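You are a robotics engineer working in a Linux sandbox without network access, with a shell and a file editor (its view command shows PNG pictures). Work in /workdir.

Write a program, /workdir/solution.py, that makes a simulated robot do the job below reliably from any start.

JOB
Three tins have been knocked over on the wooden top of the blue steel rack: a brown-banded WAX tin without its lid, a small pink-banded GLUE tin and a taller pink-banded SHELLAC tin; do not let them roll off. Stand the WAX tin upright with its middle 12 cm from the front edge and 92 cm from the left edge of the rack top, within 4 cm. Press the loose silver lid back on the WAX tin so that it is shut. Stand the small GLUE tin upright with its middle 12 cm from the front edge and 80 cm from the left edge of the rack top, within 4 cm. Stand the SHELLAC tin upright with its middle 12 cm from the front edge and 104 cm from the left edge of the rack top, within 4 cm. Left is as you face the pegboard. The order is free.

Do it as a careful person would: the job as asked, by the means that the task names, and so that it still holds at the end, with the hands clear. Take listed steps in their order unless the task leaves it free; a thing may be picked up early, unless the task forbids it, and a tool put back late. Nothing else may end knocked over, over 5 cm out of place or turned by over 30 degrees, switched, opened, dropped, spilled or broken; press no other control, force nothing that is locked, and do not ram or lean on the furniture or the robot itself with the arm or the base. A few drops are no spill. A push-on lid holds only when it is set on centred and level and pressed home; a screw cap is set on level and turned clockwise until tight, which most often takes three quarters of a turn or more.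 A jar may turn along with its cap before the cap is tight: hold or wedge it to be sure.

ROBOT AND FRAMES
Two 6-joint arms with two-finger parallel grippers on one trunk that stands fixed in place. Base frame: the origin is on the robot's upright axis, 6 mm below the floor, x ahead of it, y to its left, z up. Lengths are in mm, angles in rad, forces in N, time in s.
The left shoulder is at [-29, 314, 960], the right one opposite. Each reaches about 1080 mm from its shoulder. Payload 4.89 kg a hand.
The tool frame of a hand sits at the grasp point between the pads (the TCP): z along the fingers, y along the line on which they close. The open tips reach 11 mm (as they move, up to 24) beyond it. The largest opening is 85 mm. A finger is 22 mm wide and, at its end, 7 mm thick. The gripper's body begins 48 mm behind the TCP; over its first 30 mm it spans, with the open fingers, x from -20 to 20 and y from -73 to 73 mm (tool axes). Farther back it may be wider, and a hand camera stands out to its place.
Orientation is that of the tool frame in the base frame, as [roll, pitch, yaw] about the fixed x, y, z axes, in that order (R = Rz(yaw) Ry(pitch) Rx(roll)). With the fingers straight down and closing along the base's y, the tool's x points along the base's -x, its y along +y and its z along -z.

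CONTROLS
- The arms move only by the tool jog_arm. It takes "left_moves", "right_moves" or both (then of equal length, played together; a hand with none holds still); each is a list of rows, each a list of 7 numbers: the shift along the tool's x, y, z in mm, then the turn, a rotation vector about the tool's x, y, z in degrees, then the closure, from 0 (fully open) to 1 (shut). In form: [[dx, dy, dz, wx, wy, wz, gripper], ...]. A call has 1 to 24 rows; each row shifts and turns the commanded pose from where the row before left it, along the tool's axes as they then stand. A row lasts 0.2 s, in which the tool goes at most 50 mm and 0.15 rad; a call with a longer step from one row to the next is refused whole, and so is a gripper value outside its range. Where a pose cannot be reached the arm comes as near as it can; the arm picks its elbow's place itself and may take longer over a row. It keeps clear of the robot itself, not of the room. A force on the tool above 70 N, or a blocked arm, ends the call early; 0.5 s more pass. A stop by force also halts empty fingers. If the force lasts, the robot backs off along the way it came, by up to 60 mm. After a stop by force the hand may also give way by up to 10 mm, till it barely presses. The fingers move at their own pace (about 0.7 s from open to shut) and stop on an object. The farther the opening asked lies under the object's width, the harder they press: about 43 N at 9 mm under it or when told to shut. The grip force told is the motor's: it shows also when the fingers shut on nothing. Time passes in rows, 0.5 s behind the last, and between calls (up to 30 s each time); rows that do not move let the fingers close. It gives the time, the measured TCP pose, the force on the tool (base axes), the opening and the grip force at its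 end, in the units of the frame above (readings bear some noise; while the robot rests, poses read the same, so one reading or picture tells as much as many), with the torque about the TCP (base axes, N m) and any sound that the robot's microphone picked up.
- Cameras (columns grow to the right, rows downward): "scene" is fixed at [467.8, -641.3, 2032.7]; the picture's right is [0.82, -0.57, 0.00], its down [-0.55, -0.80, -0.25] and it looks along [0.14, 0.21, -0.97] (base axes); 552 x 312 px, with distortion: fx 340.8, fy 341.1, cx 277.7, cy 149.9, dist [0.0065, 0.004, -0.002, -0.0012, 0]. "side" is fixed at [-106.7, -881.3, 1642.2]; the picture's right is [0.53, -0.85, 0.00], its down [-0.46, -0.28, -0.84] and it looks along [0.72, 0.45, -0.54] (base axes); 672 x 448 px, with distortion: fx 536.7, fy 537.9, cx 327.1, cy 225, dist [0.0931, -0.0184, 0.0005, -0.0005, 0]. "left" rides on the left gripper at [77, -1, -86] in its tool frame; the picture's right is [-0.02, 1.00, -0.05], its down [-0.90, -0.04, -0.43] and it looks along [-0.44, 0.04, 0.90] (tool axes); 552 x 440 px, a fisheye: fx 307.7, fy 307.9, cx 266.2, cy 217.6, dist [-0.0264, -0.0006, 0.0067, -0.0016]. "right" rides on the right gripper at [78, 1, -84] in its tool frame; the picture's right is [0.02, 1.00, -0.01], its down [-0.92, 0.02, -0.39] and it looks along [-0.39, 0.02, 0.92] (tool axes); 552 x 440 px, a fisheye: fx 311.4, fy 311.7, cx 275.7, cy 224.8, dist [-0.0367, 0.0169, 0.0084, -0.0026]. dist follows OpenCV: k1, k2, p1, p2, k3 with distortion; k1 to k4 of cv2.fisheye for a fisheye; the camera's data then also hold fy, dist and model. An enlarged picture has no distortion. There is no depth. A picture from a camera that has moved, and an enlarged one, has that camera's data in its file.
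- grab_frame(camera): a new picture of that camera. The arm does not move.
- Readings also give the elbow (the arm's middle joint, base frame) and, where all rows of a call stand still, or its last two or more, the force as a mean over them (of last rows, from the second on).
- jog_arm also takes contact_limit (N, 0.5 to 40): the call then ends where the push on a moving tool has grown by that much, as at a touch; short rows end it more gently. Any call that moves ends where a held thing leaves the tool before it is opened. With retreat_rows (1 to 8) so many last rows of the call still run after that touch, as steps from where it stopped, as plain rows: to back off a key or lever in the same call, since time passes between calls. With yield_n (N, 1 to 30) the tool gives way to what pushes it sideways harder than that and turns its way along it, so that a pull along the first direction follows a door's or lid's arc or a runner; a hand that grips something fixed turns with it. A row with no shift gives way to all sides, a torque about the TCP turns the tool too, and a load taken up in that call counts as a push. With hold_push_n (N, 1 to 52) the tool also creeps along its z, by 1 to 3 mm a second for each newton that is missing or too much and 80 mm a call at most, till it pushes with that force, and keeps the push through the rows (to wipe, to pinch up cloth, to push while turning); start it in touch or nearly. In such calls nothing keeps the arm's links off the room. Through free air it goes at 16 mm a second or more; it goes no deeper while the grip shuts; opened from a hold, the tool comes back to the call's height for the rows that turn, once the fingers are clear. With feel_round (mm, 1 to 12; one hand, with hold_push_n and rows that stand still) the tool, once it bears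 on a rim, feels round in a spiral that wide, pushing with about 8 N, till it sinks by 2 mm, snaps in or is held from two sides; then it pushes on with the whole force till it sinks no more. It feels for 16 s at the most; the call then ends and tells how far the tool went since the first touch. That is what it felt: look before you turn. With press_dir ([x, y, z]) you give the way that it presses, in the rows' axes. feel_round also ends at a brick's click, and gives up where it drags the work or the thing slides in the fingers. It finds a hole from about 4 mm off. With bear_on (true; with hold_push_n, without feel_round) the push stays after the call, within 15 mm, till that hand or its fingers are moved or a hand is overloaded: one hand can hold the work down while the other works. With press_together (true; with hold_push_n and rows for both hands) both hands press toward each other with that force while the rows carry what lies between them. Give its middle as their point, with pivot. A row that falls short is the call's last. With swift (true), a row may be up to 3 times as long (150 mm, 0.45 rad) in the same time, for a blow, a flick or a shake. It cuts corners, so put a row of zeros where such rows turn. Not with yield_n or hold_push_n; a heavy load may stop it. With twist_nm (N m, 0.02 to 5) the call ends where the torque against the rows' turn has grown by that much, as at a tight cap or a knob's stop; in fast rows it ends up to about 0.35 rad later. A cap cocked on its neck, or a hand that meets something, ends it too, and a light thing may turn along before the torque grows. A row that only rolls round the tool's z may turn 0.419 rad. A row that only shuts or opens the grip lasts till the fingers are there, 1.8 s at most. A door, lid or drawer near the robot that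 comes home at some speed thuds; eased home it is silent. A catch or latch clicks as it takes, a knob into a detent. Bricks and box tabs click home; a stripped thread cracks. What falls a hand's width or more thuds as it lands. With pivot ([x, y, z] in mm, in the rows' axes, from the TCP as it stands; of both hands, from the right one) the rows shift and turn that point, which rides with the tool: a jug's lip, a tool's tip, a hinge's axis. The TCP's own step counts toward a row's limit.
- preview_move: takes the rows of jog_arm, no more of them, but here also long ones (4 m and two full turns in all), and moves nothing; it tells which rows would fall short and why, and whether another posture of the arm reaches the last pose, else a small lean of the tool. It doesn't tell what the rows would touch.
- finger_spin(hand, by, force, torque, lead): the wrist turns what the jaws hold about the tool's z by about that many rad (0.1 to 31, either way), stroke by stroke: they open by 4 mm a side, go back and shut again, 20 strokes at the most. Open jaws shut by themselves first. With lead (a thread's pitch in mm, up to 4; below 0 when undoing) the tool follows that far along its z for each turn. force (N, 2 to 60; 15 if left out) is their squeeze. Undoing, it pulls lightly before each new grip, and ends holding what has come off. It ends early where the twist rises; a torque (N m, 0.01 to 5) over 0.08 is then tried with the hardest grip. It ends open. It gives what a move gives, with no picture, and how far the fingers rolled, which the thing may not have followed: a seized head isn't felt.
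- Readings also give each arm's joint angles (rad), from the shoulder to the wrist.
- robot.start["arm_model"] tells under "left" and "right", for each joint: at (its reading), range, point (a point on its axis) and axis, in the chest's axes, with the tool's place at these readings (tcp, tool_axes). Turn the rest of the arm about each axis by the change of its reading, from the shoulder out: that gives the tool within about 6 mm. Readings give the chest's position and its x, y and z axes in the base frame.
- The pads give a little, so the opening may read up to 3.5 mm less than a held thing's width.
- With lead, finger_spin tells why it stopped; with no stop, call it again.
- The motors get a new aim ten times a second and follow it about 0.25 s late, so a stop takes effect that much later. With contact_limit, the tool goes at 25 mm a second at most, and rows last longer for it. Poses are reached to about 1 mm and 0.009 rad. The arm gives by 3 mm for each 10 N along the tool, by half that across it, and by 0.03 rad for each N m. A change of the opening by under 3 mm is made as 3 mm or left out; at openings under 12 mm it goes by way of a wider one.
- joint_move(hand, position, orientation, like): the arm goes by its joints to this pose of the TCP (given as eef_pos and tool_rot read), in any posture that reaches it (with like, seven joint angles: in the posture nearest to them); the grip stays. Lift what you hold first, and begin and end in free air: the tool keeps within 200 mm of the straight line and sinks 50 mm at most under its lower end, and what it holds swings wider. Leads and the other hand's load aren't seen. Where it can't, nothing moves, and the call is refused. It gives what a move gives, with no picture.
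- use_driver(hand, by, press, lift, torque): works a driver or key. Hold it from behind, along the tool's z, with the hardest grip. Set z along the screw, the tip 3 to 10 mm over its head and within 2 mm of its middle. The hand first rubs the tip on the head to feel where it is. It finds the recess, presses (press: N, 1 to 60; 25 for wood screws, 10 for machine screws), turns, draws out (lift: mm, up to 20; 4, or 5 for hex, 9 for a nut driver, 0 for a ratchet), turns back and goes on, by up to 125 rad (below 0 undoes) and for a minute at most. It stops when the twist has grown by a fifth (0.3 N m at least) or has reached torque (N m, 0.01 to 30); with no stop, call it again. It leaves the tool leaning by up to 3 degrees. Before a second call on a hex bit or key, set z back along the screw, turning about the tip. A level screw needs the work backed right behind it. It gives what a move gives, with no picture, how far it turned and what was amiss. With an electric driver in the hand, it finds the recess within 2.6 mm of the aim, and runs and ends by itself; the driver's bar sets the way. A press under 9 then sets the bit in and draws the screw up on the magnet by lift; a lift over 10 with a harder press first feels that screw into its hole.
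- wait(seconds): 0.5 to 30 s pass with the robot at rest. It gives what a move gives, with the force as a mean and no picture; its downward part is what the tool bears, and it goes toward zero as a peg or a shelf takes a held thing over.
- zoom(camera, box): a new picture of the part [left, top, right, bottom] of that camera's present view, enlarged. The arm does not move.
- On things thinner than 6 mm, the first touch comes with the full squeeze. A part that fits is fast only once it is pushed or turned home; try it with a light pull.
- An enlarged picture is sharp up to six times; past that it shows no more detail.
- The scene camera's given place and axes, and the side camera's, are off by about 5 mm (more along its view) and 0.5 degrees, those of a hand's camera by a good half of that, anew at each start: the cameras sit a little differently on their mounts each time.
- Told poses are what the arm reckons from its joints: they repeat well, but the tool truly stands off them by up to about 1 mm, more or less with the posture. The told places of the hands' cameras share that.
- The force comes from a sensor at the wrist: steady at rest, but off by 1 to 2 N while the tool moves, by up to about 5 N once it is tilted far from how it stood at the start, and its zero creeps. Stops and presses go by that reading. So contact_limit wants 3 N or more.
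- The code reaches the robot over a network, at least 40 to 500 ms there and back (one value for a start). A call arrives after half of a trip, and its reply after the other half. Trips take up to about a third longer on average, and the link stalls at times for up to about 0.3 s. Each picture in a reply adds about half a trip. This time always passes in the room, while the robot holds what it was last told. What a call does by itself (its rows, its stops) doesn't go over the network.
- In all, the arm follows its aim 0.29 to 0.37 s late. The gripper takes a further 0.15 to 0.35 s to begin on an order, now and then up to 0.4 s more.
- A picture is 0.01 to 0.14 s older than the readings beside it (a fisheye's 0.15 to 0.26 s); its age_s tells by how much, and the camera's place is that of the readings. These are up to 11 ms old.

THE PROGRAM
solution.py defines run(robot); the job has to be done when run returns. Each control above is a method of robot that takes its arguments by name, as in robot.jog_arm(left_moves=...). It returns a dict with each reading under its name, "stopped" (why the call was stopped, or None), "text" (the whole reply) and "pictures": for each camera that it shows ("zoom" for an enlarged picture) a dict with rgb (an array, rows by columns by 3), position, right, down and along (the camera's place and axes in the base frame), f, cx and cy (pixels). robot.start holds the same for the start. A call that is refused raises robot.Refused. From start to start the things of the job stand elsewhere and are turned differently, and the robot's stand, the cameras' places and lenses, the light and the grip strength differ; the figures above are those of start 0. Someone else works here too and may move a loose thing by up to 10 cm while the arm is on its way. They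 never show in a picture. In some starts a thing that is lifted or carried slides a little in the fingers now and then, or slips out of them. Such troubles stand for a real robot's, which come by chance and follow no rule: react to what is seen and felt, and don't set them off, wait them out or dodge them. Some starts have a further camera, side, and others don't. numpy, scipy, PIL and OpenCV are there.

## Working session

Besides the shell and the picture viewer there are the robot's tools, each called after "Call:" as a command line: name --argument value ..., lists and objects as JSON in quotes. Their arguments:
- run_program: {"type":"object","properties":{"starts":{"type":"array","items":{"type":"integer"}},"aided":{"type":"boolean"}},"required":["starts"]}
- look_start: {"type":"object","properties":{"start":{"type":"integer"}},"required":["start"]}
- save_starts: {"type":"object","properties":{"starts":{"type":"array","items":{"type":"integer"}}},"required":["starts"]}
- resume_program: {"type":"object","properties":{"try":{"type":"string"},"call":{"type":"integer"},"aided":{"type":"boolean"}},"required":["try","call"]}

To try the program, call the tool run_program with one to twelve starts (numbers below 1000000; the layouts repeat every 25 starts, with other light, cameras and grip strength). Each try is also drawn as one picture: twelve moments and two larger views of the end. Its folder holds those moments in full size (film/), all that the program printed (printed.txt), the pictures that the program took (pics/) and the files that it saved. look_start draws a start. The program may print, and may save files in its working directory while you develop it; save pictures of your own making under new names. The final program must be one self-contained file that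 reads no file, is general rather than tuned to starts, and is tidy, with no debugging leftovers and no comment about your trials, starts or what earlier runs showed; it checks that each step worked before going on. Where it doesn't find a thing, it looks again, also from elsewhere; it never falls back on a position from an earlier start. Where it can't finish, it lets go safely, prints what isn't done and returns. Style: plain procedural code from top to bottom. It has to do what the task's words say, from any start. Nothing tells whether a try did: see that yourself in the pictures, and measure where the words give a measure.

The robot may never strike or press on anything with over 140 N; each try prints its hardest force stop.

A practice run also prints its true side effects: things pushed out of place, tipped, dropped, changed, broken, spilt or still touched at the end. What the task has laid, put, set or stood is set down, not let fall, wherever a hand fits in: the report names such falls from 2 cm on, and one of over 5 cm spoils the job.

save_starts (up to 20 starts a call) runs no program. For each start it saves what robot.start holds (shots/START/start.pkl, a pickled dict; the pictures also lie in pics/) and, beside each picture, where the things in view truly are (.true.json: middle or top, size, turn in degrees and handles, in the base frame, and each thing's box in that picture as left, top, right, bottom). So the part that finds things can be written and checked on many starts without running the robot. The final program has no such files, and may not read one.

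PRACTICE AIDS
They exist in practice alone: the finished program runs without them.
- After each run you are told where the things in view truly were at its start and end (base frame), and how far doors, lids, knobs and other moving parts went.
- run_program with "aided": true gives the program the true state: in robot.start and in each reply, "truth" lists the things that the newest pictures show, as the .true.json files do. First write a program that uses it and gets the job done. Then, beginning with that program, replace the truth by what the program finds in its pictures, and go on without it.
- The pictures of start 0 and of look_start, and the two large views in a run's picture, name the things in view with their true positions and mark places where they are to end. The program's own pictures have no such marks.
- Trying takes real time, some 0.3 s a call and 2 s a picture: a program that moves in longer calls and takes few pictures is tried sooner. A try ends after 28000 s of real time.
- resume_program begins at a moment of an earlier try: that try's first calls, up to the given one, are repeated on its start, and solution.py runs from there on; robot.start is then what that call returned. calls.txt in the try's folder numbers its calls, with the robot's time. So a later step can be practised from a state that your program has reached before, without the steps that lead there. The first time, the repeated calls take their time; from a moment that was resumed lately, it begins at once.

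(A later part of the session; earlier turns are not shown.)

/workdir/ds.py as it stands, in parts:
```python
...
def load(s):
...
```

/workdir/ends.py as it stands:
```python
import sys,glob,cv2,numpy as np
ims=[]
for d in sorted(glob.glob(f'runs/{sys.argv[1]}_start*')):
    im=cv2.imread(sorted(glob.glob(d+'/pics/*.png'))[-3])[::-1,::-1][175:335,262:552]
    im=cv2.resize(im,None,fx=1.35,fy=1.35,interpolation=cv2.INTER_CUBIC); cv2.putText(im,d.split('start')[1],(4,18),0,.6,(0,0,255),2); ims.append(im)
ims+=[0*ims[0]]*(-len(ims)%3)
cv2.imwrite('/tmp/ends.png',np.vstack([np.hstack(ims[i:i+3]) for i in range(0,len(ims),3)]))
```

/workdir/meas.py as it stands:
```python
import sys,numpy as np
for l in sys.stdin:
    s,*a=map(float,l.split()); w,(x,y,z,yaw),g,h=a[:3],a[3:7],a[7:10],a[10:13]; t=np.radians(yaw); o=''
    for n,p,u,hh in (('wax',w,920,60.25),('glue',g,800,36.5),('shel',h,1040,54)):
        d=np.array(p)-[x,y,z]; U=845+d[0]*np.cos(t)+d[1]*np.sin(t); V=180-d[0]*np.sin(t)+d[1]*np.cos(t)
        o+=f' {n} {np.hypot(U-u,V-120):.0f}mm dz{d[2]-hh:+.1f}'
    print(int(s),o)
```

View /tmp/ends.png

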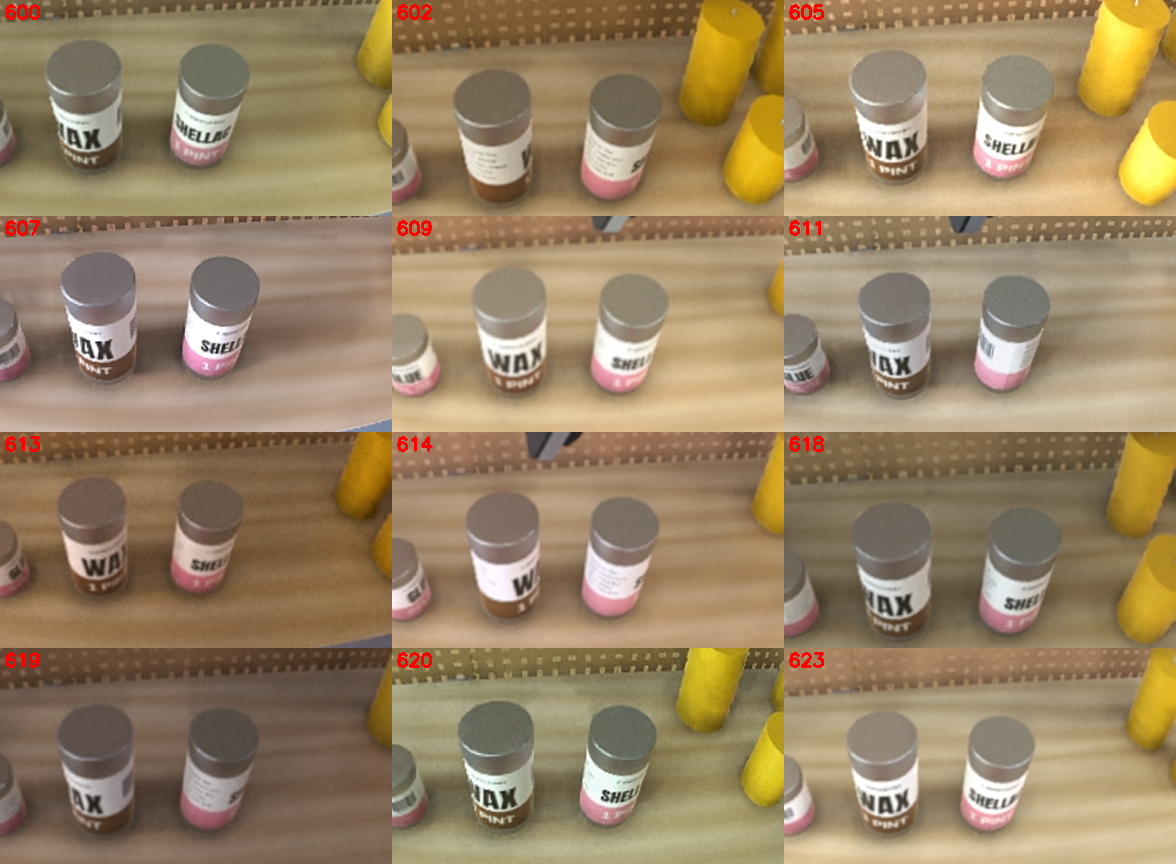

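```bash
cd /workdir && ls runs/033_start602 runs/033_start602/pics | head -14; cat runs/033_start602/pics/$(ls runs/033_start602/pics | grep json | sed -n 8p) | head -c 600; echo; python - <<'E'
import glob,json,numpy as np
for d in sorted(glob.glob('runs/033_start*')):
    fs=sorted(f for f in glob.glob(d+'/pics/*.json') if 'true' not in f and '/000_' not in f)
    s=''
    for f in fs:
        j=json.load(open(f)); p=j.get('position')
        s+=('L' if 'left' in f else 'R') if p[2]>1200 else ('l' if 'left' in f else 'r')
    print(d[-3:],len(fs),s)
E
```

```text
runs/033_start602:
calls.txt
film
film.png
pics
printed.txt
solution.py

runs/033_start602/pics:
000_left.json
000_left.png
000_right.json
000_right.png
000_scene.json
{"position": [645.7, -12.2, 1216.4], "right": [-0.7547, 0.6474, 0.1056], "down": [0.5048, 0.4705, 0.7237], "along": [0.4189, 0.5995, -0.682], "f": 312.6, "cx": 276.9, "cy": 206.8, "fy": 312.8, "dist": [-0.0336, 0.0064, 0.0053, -0.0027], "model": "fisheye", "age_s": 0.222}
600 50 LLRRRRrrrrrrrrrrrrrrrrrrrrrrrrrrrrrrrrrrrrrrLLRRRR
602 60 LLLRRRllllllllllllllllllrrrrrrrrrrrrrrrrrrllllllllllllLLLRrR
605 50 LLLRRRrrrrrrrrrrrrrrrrrrrrrrrrrrrlllllllllllLLLRrR
607 50 LLRRRRrrrrrrrrrrrrrrrrrrrrrrrrrrrrrrrrrrrrrrLLRRRR
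609 52 LLLRRRrrrrrrrrrrrrrrrrrrrrrrrrrrrrrrrrrrrrrrrrLLLRRR
611 54 LLLRRRllllllllllllllllllrrrrrrrrrrrrrlllllllllllLLLRRR
613 50 LLRRRRrrrrrrrrrrrrrrrrrrrrrrrrrrrrrrrrrrrrrrLLRRRR
614 51 LLRRRRrrrrrrrrrrrrrrrrrrrrrrrrrrrrrrrrrrrrrrrLLRRRR
618 50 LLLRRRrrrrrrrrrrrrrrrrrrrrrrrrrrrrrrrrrrrrrrLLLRRR
619 51 LLRRRRrrrrrrrrrrrrrrrrrrrrrrrrrrrrrrrrrrrrrrrLLRRRR
620 50 LLLRRRllllllllllllllllllllllllllllllllllllllLLLRRR
623 50 LLLRRrrrrrrrrrrrrrrrrrrrrrrrrrrrrrrrrrrrrrrrLLLRrr
```

View /workdir/runs/033_start602/film.png

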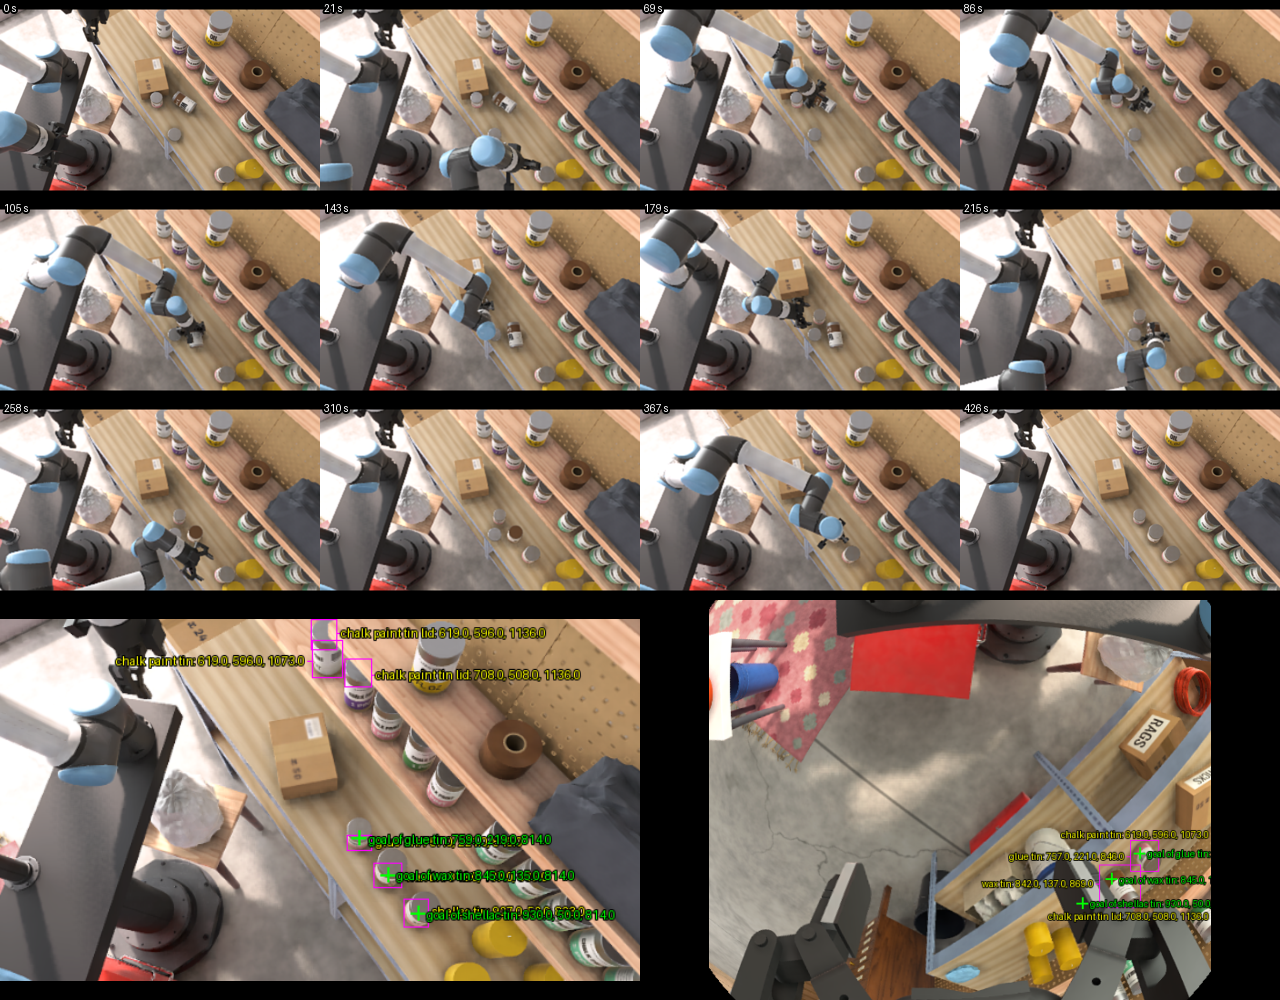

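Call:
run_program --starts '[701,703,704,706,708,710,712,715,716,717,721,722]'

```text
start 701: the program ran to its end; ended at 385 s after 169 calls; force stops 0; side effects: none; picture: runs/034_start701/film.png
truly, at the start (base frame, mm): wax tin middle [692.0, -285.0, 958.0], turned -95.0 degrees; steel rack top top [692.0, -474.0, 808.0], turned -95.0 degrees; glue tin middle [607.0, -278.0, 934.0], turned -95.0 degrees; shellac tin middle [580.0, -986.0, 862.0], turned -95.0 degrees; glue tin lid middle [607.0, -278.0, 977.0], turned -95.0 degrees; oil tin middle [821.0, -368.0, 1316.0], turned -170.0 degrees; oil tin lid middle [821.0, -368.0, 1369.0], turned -170.0 degrees
truly, at the end (base frame, mm): wax tin middle [625.0, -543.0, 869.0], turned -130.0 degrees; steel rack top top [692.0, -474.0, 808.0], turned -95.0 degrees; glue tin middle [636.0, -425.0, 845.0], turned -108.0 degrees; shellac tin middle [615.0, -663.0, 862.0], turned -78.0 degrees

start 703: the program ran to its end; ended at 391 s after 175 calls; force stops 0; side effects: none; picture: runs/034_start703/film.png
truly, at the start (base frame, mm): wax tin middle [620.0, 349.0, 971.0], turned -44.0 degrees; steel rack top top [791.0, 200.0, 819.0], turned -46.0 degrees; glue tin middle [555.0, 296.0, 947.0], turned 140.0 degrees; shellac tin middle [1053.0, -175.0, 873.0], turned -46.0 degrees; glue tin lid middle [555.0, 296.0, 990.0], turned 140.0 degrees
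truly, at the end (base frame, mm): wax tin middle [795.0, 109.0, 879.0], turned -86.0 degrees; steel rack top top [791.0, 200.0, 819.0], turned -46.0 degrees; glue tin middle [712.0, 196.0, 855.0], turned 134.0 degrees; shellac tin middle [878.0, 22.0, 873.0], turned -51.0 degrees; chalk paint tin lid middle [584.0, 573.0, 1145.0], turned -52.0 degrees; chalk paint tin lid middle [678.0, 489.0, 1145.0], turned -30.0 degrees; chalk paint tin middle [584.0, 573.0, 1082.0], turned -52.0 degrees; chalk paint tin middle [678.0, 489.0, 1082.0], turned -30.0 degrees; chalk paint tin lid middle [749.0, 418.0, 1145.0], turned 27.0 degrees

start 704: the program ran to its end; ended at 431 s after 195 calls; force stops 0; side effects: none; picture: runs/034_start704/film.png
truly, at the start (base frame, mm): wax tin middle [687.0, 344.0, 866.0], turned -43.0 degrees; steel rack top top [837.0, 228.0, 805.0], turned -43.0 degrees; glue tin middle [629.0, 282.0, 842.0], turned -43.0 degrees; shellac tin middle [996.0, -14.0, 859.0], turned -43.0 degrees; chalk paint tin lid middle [704.0, 514.0, 1132.0], turned -16.0 degrees; chalk paint tin lid middle [611.0, 595.0, 1132.0], turned 14.0 degrees; chalk paint tin lid middle [770.0, 437.0, 1132.0], turned 33.0 degrees; chalk paint tin middle [704.0, 514.0, 1069.0], turned -16.0 degrees; chalk paint tin middle [611.0, 595.0, 1069.0], turned 14.0 degrees; chalk paint tin middle [770.0, 437.0, 1069.0], turned 33.0 degrees; oil tin middle [824.0, 392.0, 1313.0], turned -118.0 degrees; oil tin lid middle [824.0, 392.0, 1365.0], turned -118.0 degrees; chalk paint tin lid middle [856.0, 372.0, 1132.0], turned -49.0 degrees; glue tin lid middle [629.0, 282.0, 885.0], turned -43.0 degrees; chalk paint tin middle [856.0, 372.0, 1069.0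], turned -49.0 degrees; narrow paint brush middle [486.0, 770.0, 1296.0], turned -43.0 degrees
truly, at the end (base frame, mm): wax tin middle [847.0, 133.0, 866.0], turned -49.0 degrees; steel rack top top [837.0, 228.0, 805.0], turned -43.0 degrees; glue tin middle [760.0, 213.0, 842.0], turned -122.0 degrees; shellac tin middle [937.0, 53.0, 859.0], turned -36.0 degrees; chalk paint tin lid middle [611.0, 595.0, 1132.0], turned 14.0 degrees; chalk paint tin lid middle [704.0, 514.0, 1132.0], turned -16.0 degrees; chalk paint tin middle [611.0, 595.0, 1069.0], turned 14.0 degrees
truly, parts that move: white pail bail turns from 0 (shut) to 236 (open) degrees: -0 at the start, -0 to -0 on the way, -0 at the end

start 706: the program ran to its end; ended at 391 s after 189 calls; force stops 0; side effects: none; picture: runs/034_start706/film.png
truly, at the start (base frame, mm): wax tin middle [704.0, -295.0, 969.0], turned -89.0 degrees; steel rack top top [700.0, -479.0, 815.0], turned -91.0 degrees; glue tin middle [623.0, -309.0, 946.0], turned 24.0 degrees; shellac tin middle [703.0, -822.0, 869.0], turned -91.0 degrees; glue tin lid middle [623.0, -309.0, 989.0], turned 24.0 degrees; chalk paint tin lid middle [808.0, -504.0, 1142.0], turned -73.0 degrees; webbing roll middle [811.0, -544.0, 1305.0], turned 109.0 degrees; chalk paint tin lid middle [819.0, -408.0, 1142.0], turned -50.0 degrees; chalk paint tin middle [808.0, -504.0, 1079.0], turned -73.0 degrees; oil tin middle [817.0, -375.0, 1323.0], turned -112.0 degrees; wicks box middle [647.0, -210.0, 862.0], turned -89.0 degrees; wax tin lid middle [570.0, -485.0, 825.0], turned -91.0 degrees
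truly, at the end (base frame, mm): wax tin middle [640.0, -557.0, 876.0], turned -123.0 degrees; steel rack top top [700.0, -479.0, 815.0], turned -91.0 degrees; glue tin middle [641.0, -435.0, 852.0], turned 6.0 degrees; shellac tin middle [638.0, -676.0, 869.0], turned -107.0 degrees

start 708: the program ran to its end; ended at 377 s after 185 calls; force stops 0; side effects: none; picture: runs/034_start708/film.png
truly, at the start (base frame, mm): wax tin middle [710.0, 250.0, 953.0], turned -51.0 degrees; steel rack top top [842.0, 114.0, 808.0], turned -51.0 degrees; glue tin middle [644.0, 196.0, 930.0], turned -51.0 degrees; shellac tin middle [1035.0, -235.0, 862.0], turned -51.0 degrees; glue tin lid middle [644.0, 196.0, 972.0], turned -51.0 degrees
truly, at the end (base frame, mm): wax tin middle [841.0, 17.0, 868.0], turned -74.0 degrees; steel rack top top [842.0, 114.0, 808.0], turned -51.0 degrees; glue tin middle [766.0, 110.0, 844.0], turned -66.0 degrees; shellac tin middle [917.0, -75.0, 862.0], turned -26.0 degrees; chalk paint tin lid middle [682.0, 514.0, 1134.0], turned -19.0 degrees; narrow paint brush middle [573.0, 701.0, 1298.0], turned -51.0 degrees; chalk paint tin middle [682.0, 514.0, 1071.0], turned -19.0 degrees; chalk paint tin lid middle [756.0, 419.0, 1134.0], turned -58.0 degrees
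truly, parts that move: white pail bail turns from 0 (shut) to 236 (open) degrees: -0 at the start, -0 to -0 on the way, -0 at the end

start 710: the program ran to its end; ended at 425 s after 171 calls; force stops 0; side effects: none; picture: runs/034_start710/film.png
truly, at the start (base frame, mm): wax tin middle [647.0, 358.0, 964.0], turned -47.0 degrees; steel rack top top [797.0, 222.0, 817.0], turned -45.0 degrees; glue tin middle [592.0, 308.0, 941.0], turned 175.0 degrees; shellac tin middle [1054.0, -135.0, 871.0], turned -45.0 degrees; glue tin lid middle [592.0, 308.0, 983.0], turned 175.0 degrees; chalk paint tin lid middle [580.0, 596.0, 1144.0], turned -44.0 degrees; chalk paint tin lid middle [678.0, 515.0, 1144.0], turned -35.0 degrees; chalk paint tin middle [580.0, 596.0, 1081.0], turned -44.0 degrees; chalk paint tin middle [678.0, 515.0, 1081.0], turned -35.0 degrees; chalk paint tin lid middle [756.0, 438.0, 1144.0], turned 26.0 degrees; chalk paint tin middle [756.0, 438.0, 1081.0], turned 26.0 degrees; oil tin middle [803.0, 378.0, 1325.0], turned -66.0 degrees; wicks box middle [558.0, 388.0, 861.0], turned -47.0 degrees; oil tin lid middle [803.0, 378.0, 1378.0], turned -66.0 degrees; chalk paint tin lid middle [834.0, 365.0, 1144.0], turned -33.0 degrees; chalk paint tin middle [834.0, 365.0, 1081.0], turned -33.0 degrees
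truly, at the end (base frame, mm): wax tin middle [809.0, 122.0, 878.0], turned -71.0 degrees; steel rack top top [797.0, 222.0, 817.0], turned -45.0 degrees; glue tin middle [724.0, 208.0, 854.0], turned 159.0 degrees; shellac tin middle [895.0, 39.0, 871.0], turned -35.0 degrees; chalk paint tin lid middle [580.0, 596.0, 1144.0], turned -44.0 degrees; chalk paint tin lid middle [678.0, 515.0, 1144.0], turned -35.0 degrees; chalk paint tin middle [580.0, 596.0, 1081.0], turned -44.0 degrees; chalk paint tin middle [678.0, 515.0, 1081.0], turned -35.0 degrees; chalk paint tin lid middle [756.0, 438.0, 1144.0], turned 26.0 degrees

start 712: the program ran to its end; ended at 460 s after 183 calls; force stops 0; side effects: none; picture: runs/034_start712/film.png
truly, at the start (base frame, mm): wax tin middle [711.0, -341.0, 955.0], turned -88.0 degrees; steel rack top top [674.0, -564.0, 809.0], turned -96.0 degrees; glue tin middle [619.0, -345.0, 931.0], turned 90.0 degrees; shellac tin middle [643.0, -834.0, 841.0], turned 180.0 degrees; glue tin lid middle [619.0, -345.0, 974.0], turned 90.0 degrees
truly, at the end (base frame, mm): wax tin middle [607.0, -635.0, 869.0], turned -116.0 degrees; steel rack top top [674.0, -564.0, 809.0], turned -96.0 degrees; glue tin middle [619.0, -516.0, 845.0], turned 65.0 degrees; shellac tin middle [596.0, -754.0, 863.0], turned -121.0 degrees

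start 715: the program ran to its end; ended at 484 s after 221 calls; force stops 0; side effects: none; picture: runs/034_start715/film.png
truly, at the start (base frame, mm): wax tin middle [717.0, 218.0, 847.0], turned 23.0 degrees; steel rack top top [837.0, 157.0, 814.0], turned -49.0 degrees; glue tin middle [625.0, 228.0, 850.0], turned -49.0 degrees; shellac tin middle [1097.0, -249.0, 868.0], turned -49.0 degrees; chalk paint tin lid middle [734.0, 442.0, 1140.0], turned -23.0 degrees; chalk paint tin lid middle [654.0, 535.0, 1140.0], turned 14.0 degrees; glue tin lid middle [625.0, 228.0, 893.0], turned -49.0 degrees; chalk paint tin middle [734.0, 442.0, 1077.0], turned -23.0 degrees; chalk paint tin middle [654.0, 535.0, 1077.0], turned 14.0 degrees; chalk paint tin lid middle [812.0, 372.0, 1140.0], turned -14.0 degrees
truly, at the end (base frame, mm): wax tin middle [834.0, 65.0, 874.0], turned 150.0 degrees; steel rack top top [837.0, 157.0, 814.0], turned -49.0 degrees; glue tin middle [757.0, 156.0, 850.0], turned -155.0 degrees; shellac tin middle [914.0, -26.0, 868.0], turned -27.0 degrees; chalk paint tin lid middle [654.0, 535.0, 1140.0], turned 14.0 degrees; chalk paint tin middle [654.0, 535.0, 1077.0], turned 14.0 degrees; chalk paint tin lid middle [734.0, 442.0, 1140.0], turned -23.0 degrees
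truly, parts that move: white pail bail turns from 0 (shut) to 236 (open) degrees: -0 at the start, -0 to -0 on the way, -0 at the end

start 716: the program ran to its end; ended at 472 s after 228 calls; force stops 0; side effects: none; picture: runs/034_start716/film.png
truly, at the start (base frame, mm): wax tin middle [690.0, -281.0, 885.0], turned -92.0 degrees; steel rack top top [698.0, -471.0, 824.0], turned -92.0 degrees; glue tin middle [606.0, -277.0, 861.0], turned -92.0 degrees; shellac tin middle [605.0, -988.0, 878.0], turned -92.0 degrees; chalk paint tin lid middle [806.0, -500.0, 1151.0], turned -44.0 degrees; webbing roll middle [809.0, -564.0, 1312.0], turned 125.0 degrees; chalk paint tin lid middle [810.0, -404.0, 1151.0], turned -100.0 degrees; chalk paint tin middle [806.0, -500.0, 1088.0], turned -44.0 degrees; oil tin middle [824.0, -381.0, 1332.0], turned -160.0 degrees; chalk paint tin middle [810.0, -404.0, 1088.0], turned -100.0 degrees; oil tin lid middle [824.0, -381.0, 1385.0], turned -160.0 degrees
truly, at the end (base frame, mm): wax tin middle [633.0, -546.0, 885.0], turned -114.0 degrees; steel rack top top [698.0, -471.0, 824.0], turned -92.0 degrees; glue tin middle [637.0, -426.0, 861.0], turned 161.0 degrees; shellac tin middle [627.0, -666.0, 878.0], turned -75.0 degrees

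start 717: the program ran to its end; ended at 426 s after 185 calls; force stops 0; side effects: none; picture: runs/034_start717/film.png
truly, at the start (base frame, mm): wax tin middle [699.0, 290.0, 980.0], turned -49.0 degrees; steel rack top top [841.0, 137.0, 823.0], turned -49.0 degrees; glue tin middle [639.0, 228.0, 956.0], turned -80.0 degrees; shellac tin middle [1036.0, -193.0, 876.0], turned -49.0 degrees; glue tin lid middle [639.0, 228.0, 999.0], turned -80.0 degrees
truly, at the end (base frame, mm): wax tin middle [846.0, 39.0, 883.0], turned -75.0 degrees; steel rack top top [841.0, 137.0, 823.0], turned -49.0 degrees; glue tin middle [766.0, 130.0, 859.0], turned -87.0 degrees; shellac tin middle [925.0, -51.0, 876.0], turned -27.0 degrees; chalk paint tin lid middle [667.0, 526.0, 1149.0], turned -69.0 degrees; chalk paint tin lid middle [735.0, 430.0, 1149.0], turned -11.0 degrees; chalk paint tin middle [667.0, 526.0, 1086.0], turned -69.0 degrees; narrow paint brush middle [552.0, 714.0, 1313.0], turned -49.0 degrees; chalk paint tin middle [735.0, 430.0, 1086.0], turned -11.0 degrees
truly, parts that move: white pail bail turns from 0 (shut) to 236 (open) degrees: -0 at the start, -0 to -0 on the way, -0 at the end

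start 721: the program ran to its end; ended at 440 s after 186 calls; force stops 0; side effects: none; picture: runs/034_start721/film.png
truly, at the start (base frame, mm): wax tin middle [701.0, 289.0, 850.0], turned 38.0 degrees; steel rack top top [816.0, 244.0, 818.0], turned -45.0 degrees; glue tin middle [609.0, 306.0, 854.0], turned -46.0 degrees; shellac tin middle [1051.0, -93.0, 872.0], turned -45.0 degrees; chalk paint tin lid middle [605.0, 622.0, 1144.0], turned -3.0 degrees; chalk paint tin lid middle [697.0, 528.0, 1144.0], turned 19.0 degrees
truly, at the end (base frame, mm): wax tin middle [827.0, 147.0, 878.0], turned 120.0 degrees; steel rack top top [816.0, 244.0, 818.0], turned -45.0 degrees; glue tin middle [745.0, 235.0, 854.0], turned -129.0 degrees; shellac tin middle [912.0, 62.0, 872.0], turned -12.0 degrees; chalk paint tin lid middle [605.0, 622.0, 1144.0], turned -3.0 degrees; chalk paint tin lid middle [697.0, 528.0, 1144.0], turned 19.0 degrees; chalk paint tin middle [605.0, 622.0, 1081.0], turned -3.0 degrees
truly, parts that move: white pail bail turns from 0 (shut) to 236 (open) degrees: -0 at the start, -0 to -0 on the way, -0 at the end

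start 722: the program ran to its end; ended at 363 s after 172 calls; force stops 0; side effects: none; picture: runs/034_start722/film.png
truly, at the start (base frame, mm): wax tin middle [722.0, -271.0, 971.0], turned -90.0 degrees; steel rack top top [715.0, -498.0, 814.0], turned -92.0 degrees; glue tin middle [644.0, -283.0, 948.0], turned 3.0 degrees; shellac tin middle [627.0, -1005.0, 868.0], turned -92.0 degrees; glue tin lid middle [644.0, -283.0, 990.0], turned 3.0 degrees
truly, at the end (base frame, mm): wax tin middle [653.0, -571.0, 874.0], turned -123.0 degrees; steel rack top top [715.0, -498.0, 814.0], turned -92.0 degrees; glue tin middle [656.0, -451.0, 851.0], turned -20.0 degrees; shellac tin middle [648.0, -691.0, 868.0], turned -58.0 degrees
```

```bash
cd /workdir && export OMP_NUM_THREADS=1 OPENBLAS_NUM_THREADS=1 && python meas.py <<E
701 625 -543 869 692 -474 808 -95 636 -425 845 615 -663 862
703 795 109 879 791 200 819 -46 712 196 855 878 22 873
704 847 133 866 837 228 805 -43 760 213 842 937 53 859
706 640 -557 876 700 -479 815 -91 641 -435 852 638 -676 869
708 841 17 868 842 114 808 -51 766 110 844 917 -75 862
710 809 122 878 797 222 817 -45 724 208 854 895 39 871
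712 607 -635 869 674 -564 809 -96 619 -516 845 596 -754 863
715 834 65 874 837 157 814 -49 757 156 850 914 -26 868
716 633 -546 885 698 -471 824 -92 637 -426 861 627 -666 878
717 846 39 883 841 137 823 -49 766 130 859 925 -51 876
721 827 147 878 816 244 818 -45 745 235 854 912 62 872
722 653 -571 874 715 -498 814 -92 656 -451 851 648 -691 868
E
wc -c runs/034_start*/printed.txt | tail -1; python - <<'E'
import glob,json,numpy as np
for d in sorted(glob.glob('runs/034_start*')):
    fs=sorted(f for f in glob.glob(d+'/pics/*.json') if 'true' not in f and '/000_' not in f)
    s=''
    for f in fs:
        j=json.load(open(f)); p=j.get('position')
        s+=('L' if 'left' in f else 'R') if p[2]>1200 else ('l' if 'left' in f else 'r')
    print(d[-3:],len(fs),s)
E
python ends.py 034; cmp solution.py runs/034_start701/solution.py && cmp solution.py runs/033_start600/solution.py && echo same
```

```text
701  wax 1mm dz+0.8 glue 1mm dz+0.5 shel 0mm dz+0.0
703  wax 7mm dz-0.2 glue 7mm dz-0.5 shel 7mm dz+0.0
704  wax 4mm dz+0.8 glue 4mm dz+0.5 shel 3mm dz+0.0
706  wax 4mm dz+0.8 glue 2mm dz+0.5 shel 3mm dz+0.0
708  wax 2mm dz-0.2 glue 2mm dz-0.5 shel 1mm dz+0.0
710  wax 5mm dz+0.8 glue 4mm dz+0.5 shel 4mm dz+0.0
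712  wax 3mm dz-0.2 glue 3mm dz-0.5 shel 3mm dz+0.0
715  wax 8mm dz-0.2 glue 7mm dz-0.5 shel 7mm dz+0.0
716  wax 3mm dz+0.8 glue 3mm dz+0.5 shel 5mm dz+0.0
717  wax 2mm dz-0.2 glue 2mm dz-0.5 shel 2mm dz-1.0
721  wax 2mm dz-0.2 glue 4mm dz-0.5 shel 2mm dz+0.0
722  wax 1mm dz-0.2 glue 1mm dz+0.5 shel 0mm dz+0.0
0 total
701 50 LLRRRRrrrrrrrrrrrrrrrrrrrrrrrrrrrrrrrrrrrrrrLLRRRR
703 52 LLLRRRrrrrrrrrrrrrrrrrrrrrrrrrrrrrrrrrrrrrrrrrLLLRRR
704 58 LLLRRrrrrrrrrrrrrLLLrrrlllllllllllllllllllllllllllllLLLrrR
706 52 LLRRRRrrrrrrrrrrrrrrrrrrrrrrrrrrrrrrrrrrrrrrrrLLRRRR
708 50 lLLRRRrrrrrrrrrrrrrrrrrrrrrrrrrrrrrrrrrrrrrrLLLRRR
710 50 LLLRRRrrrrrrrrrrrrrrrrrrrrrrrrrrrrrrrrrrrrrrLLLRRr
712 50 LLRRRRrrrrrrrrrrrrrrrrrrrrrrrrrrrrrrrrrrrrrrLLRRRR
715 66 LLLRRRrLLLRRRrrrrrrrrrrrrrrrrrrrrrrrrrrrrrrrrrrrrrrrrrrrrrrrLLLRrR
716 64 LLRRRRrrrrrrrLLRRRRrrrrrrrrrrrrrrrrrrrrrrrrrrrrrrrrrrrrrrrLLRRRR
717 50 LLLRRRrrrrrrrrrrrrrrrrrrrrrrrrrrrrrrrrrrrrrrLLLRRr
721 50 LLLRRRrrrrrrrrrrrrrrrrrrllllllllllllllllllllLLLRRR
722 51 LLRRRRrrrrrrrrrrrrrrrrrrrrrrrrrrrrrrrrrrrrrrrLLRRRR
same
```

View /tmp/ends.png

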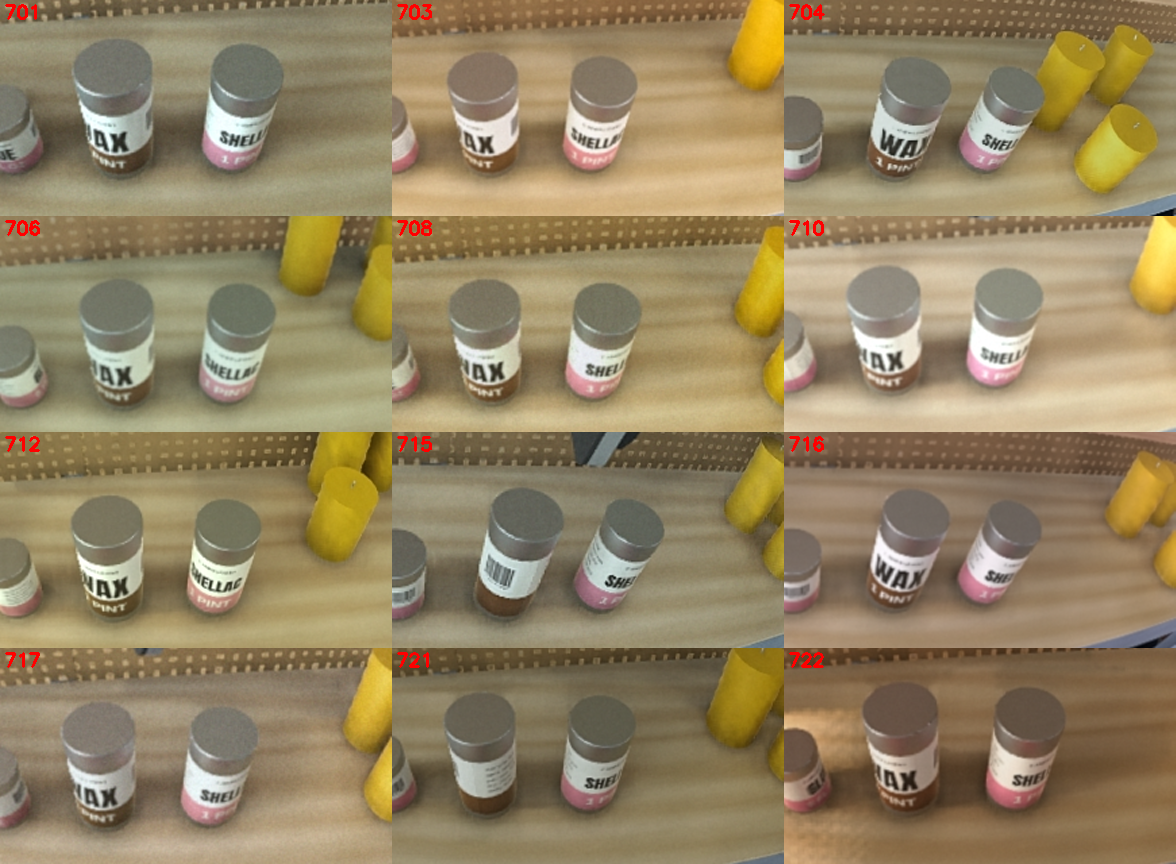

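```bash
cd /workdir && python - <<'E'
import glob,cv2,numpy as np
rows=[]
for s,idx in (('704',[3,9,12,14,15,16,17,20]),('716',[3,8,9,10,11,12,15,16]),('715',[2,3,4,6,9,10,11,13])):
    fs=sorted(f for f in glob.glob(f'runs/034_start{s}/pics/*.png') if '/000_' not in f)
    ims=[]
    for i in idx:
        im=cv2.resize(cv2.imread(fs[i])[::-1,::-1],(345,275),interpolation=cv2.INTER_AREA)
        cv2.putText(im,f"{s} #{i} {fs[i].split('/')[-1][:-4]}",(4,18),0,.55,(0,0,255),2); ims.append(im)
    rows+= [np.hstack(ims[:4]),np.hstack(ims[4:])]
cv2.imwrite('/tmp/retry.png',np.vstack(rows))
E
```

```text
(no output)
```

View /tmp/retry.png

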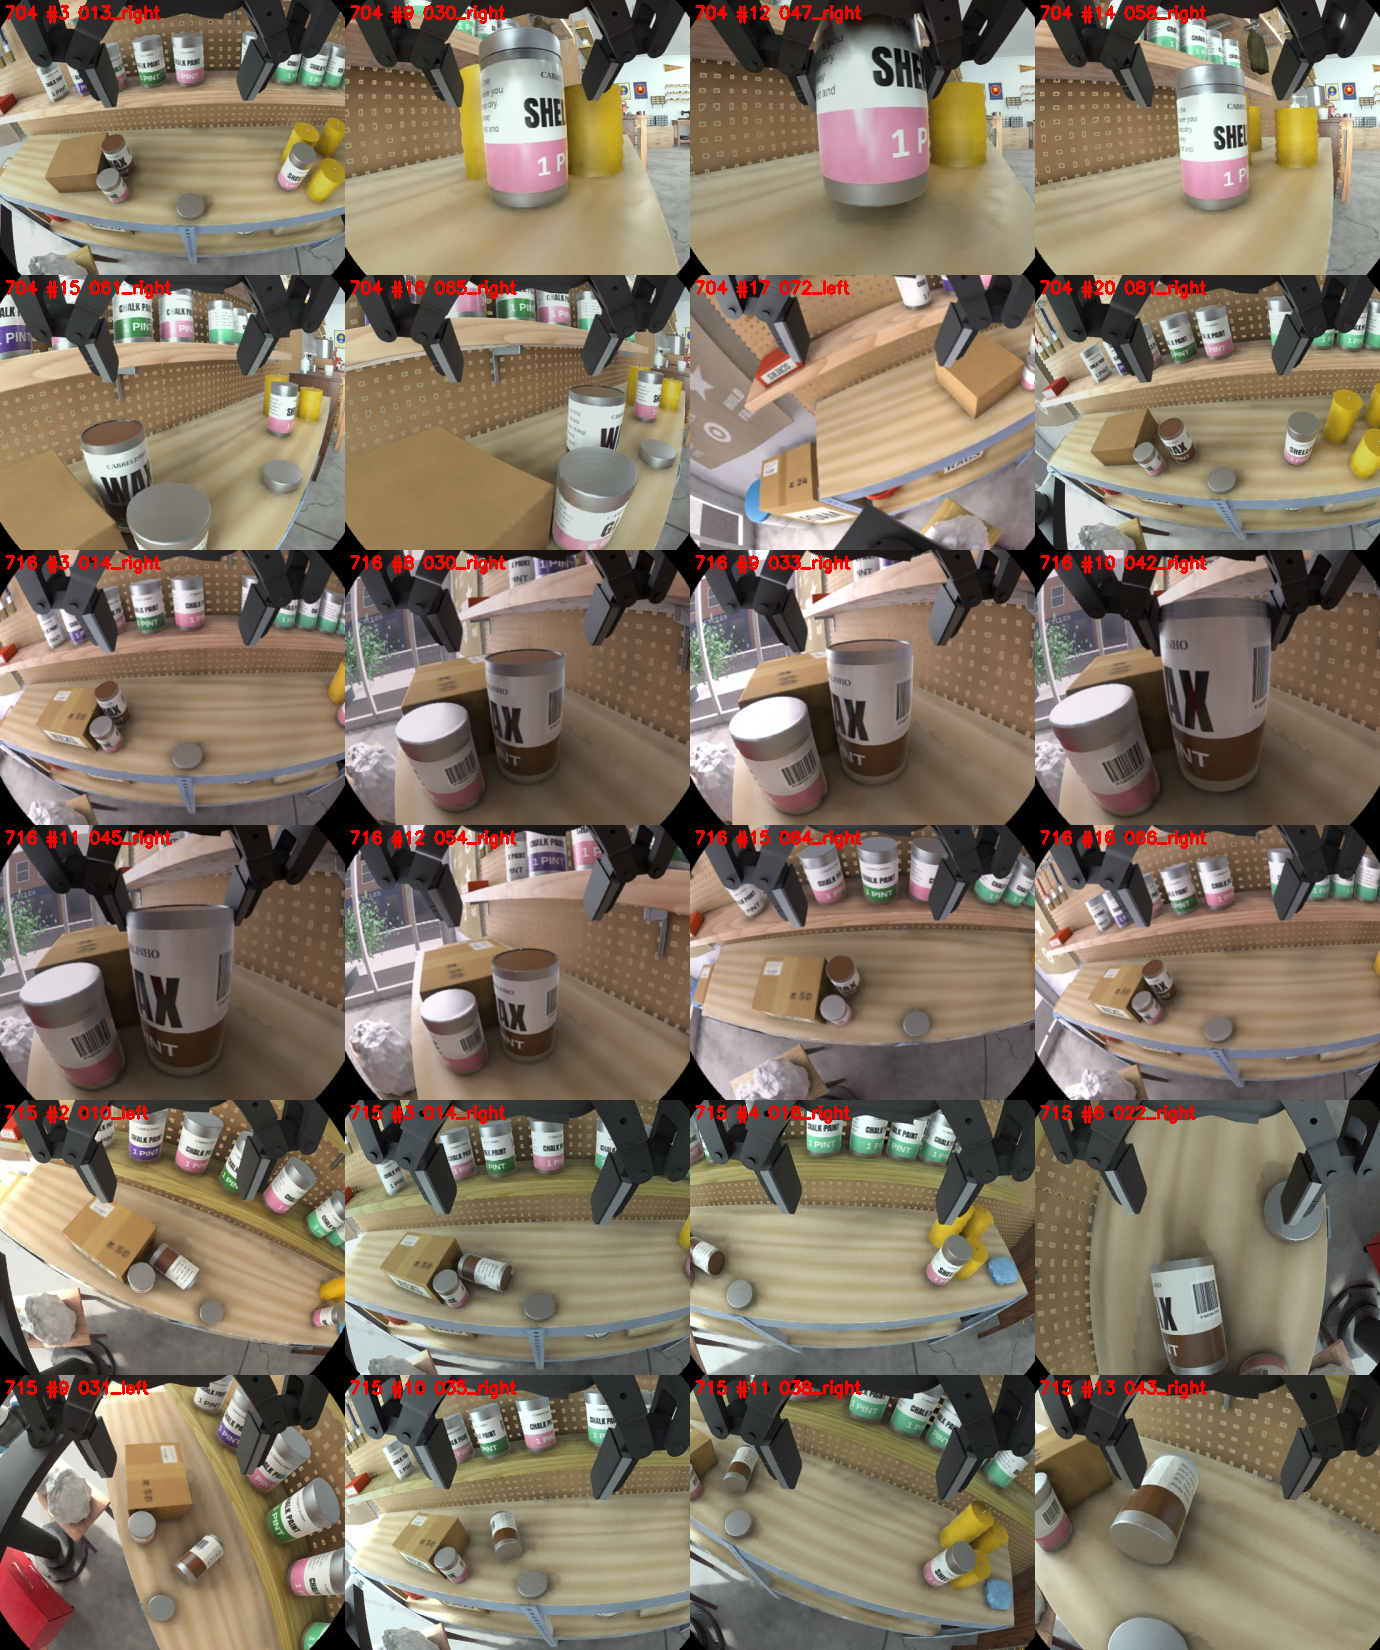

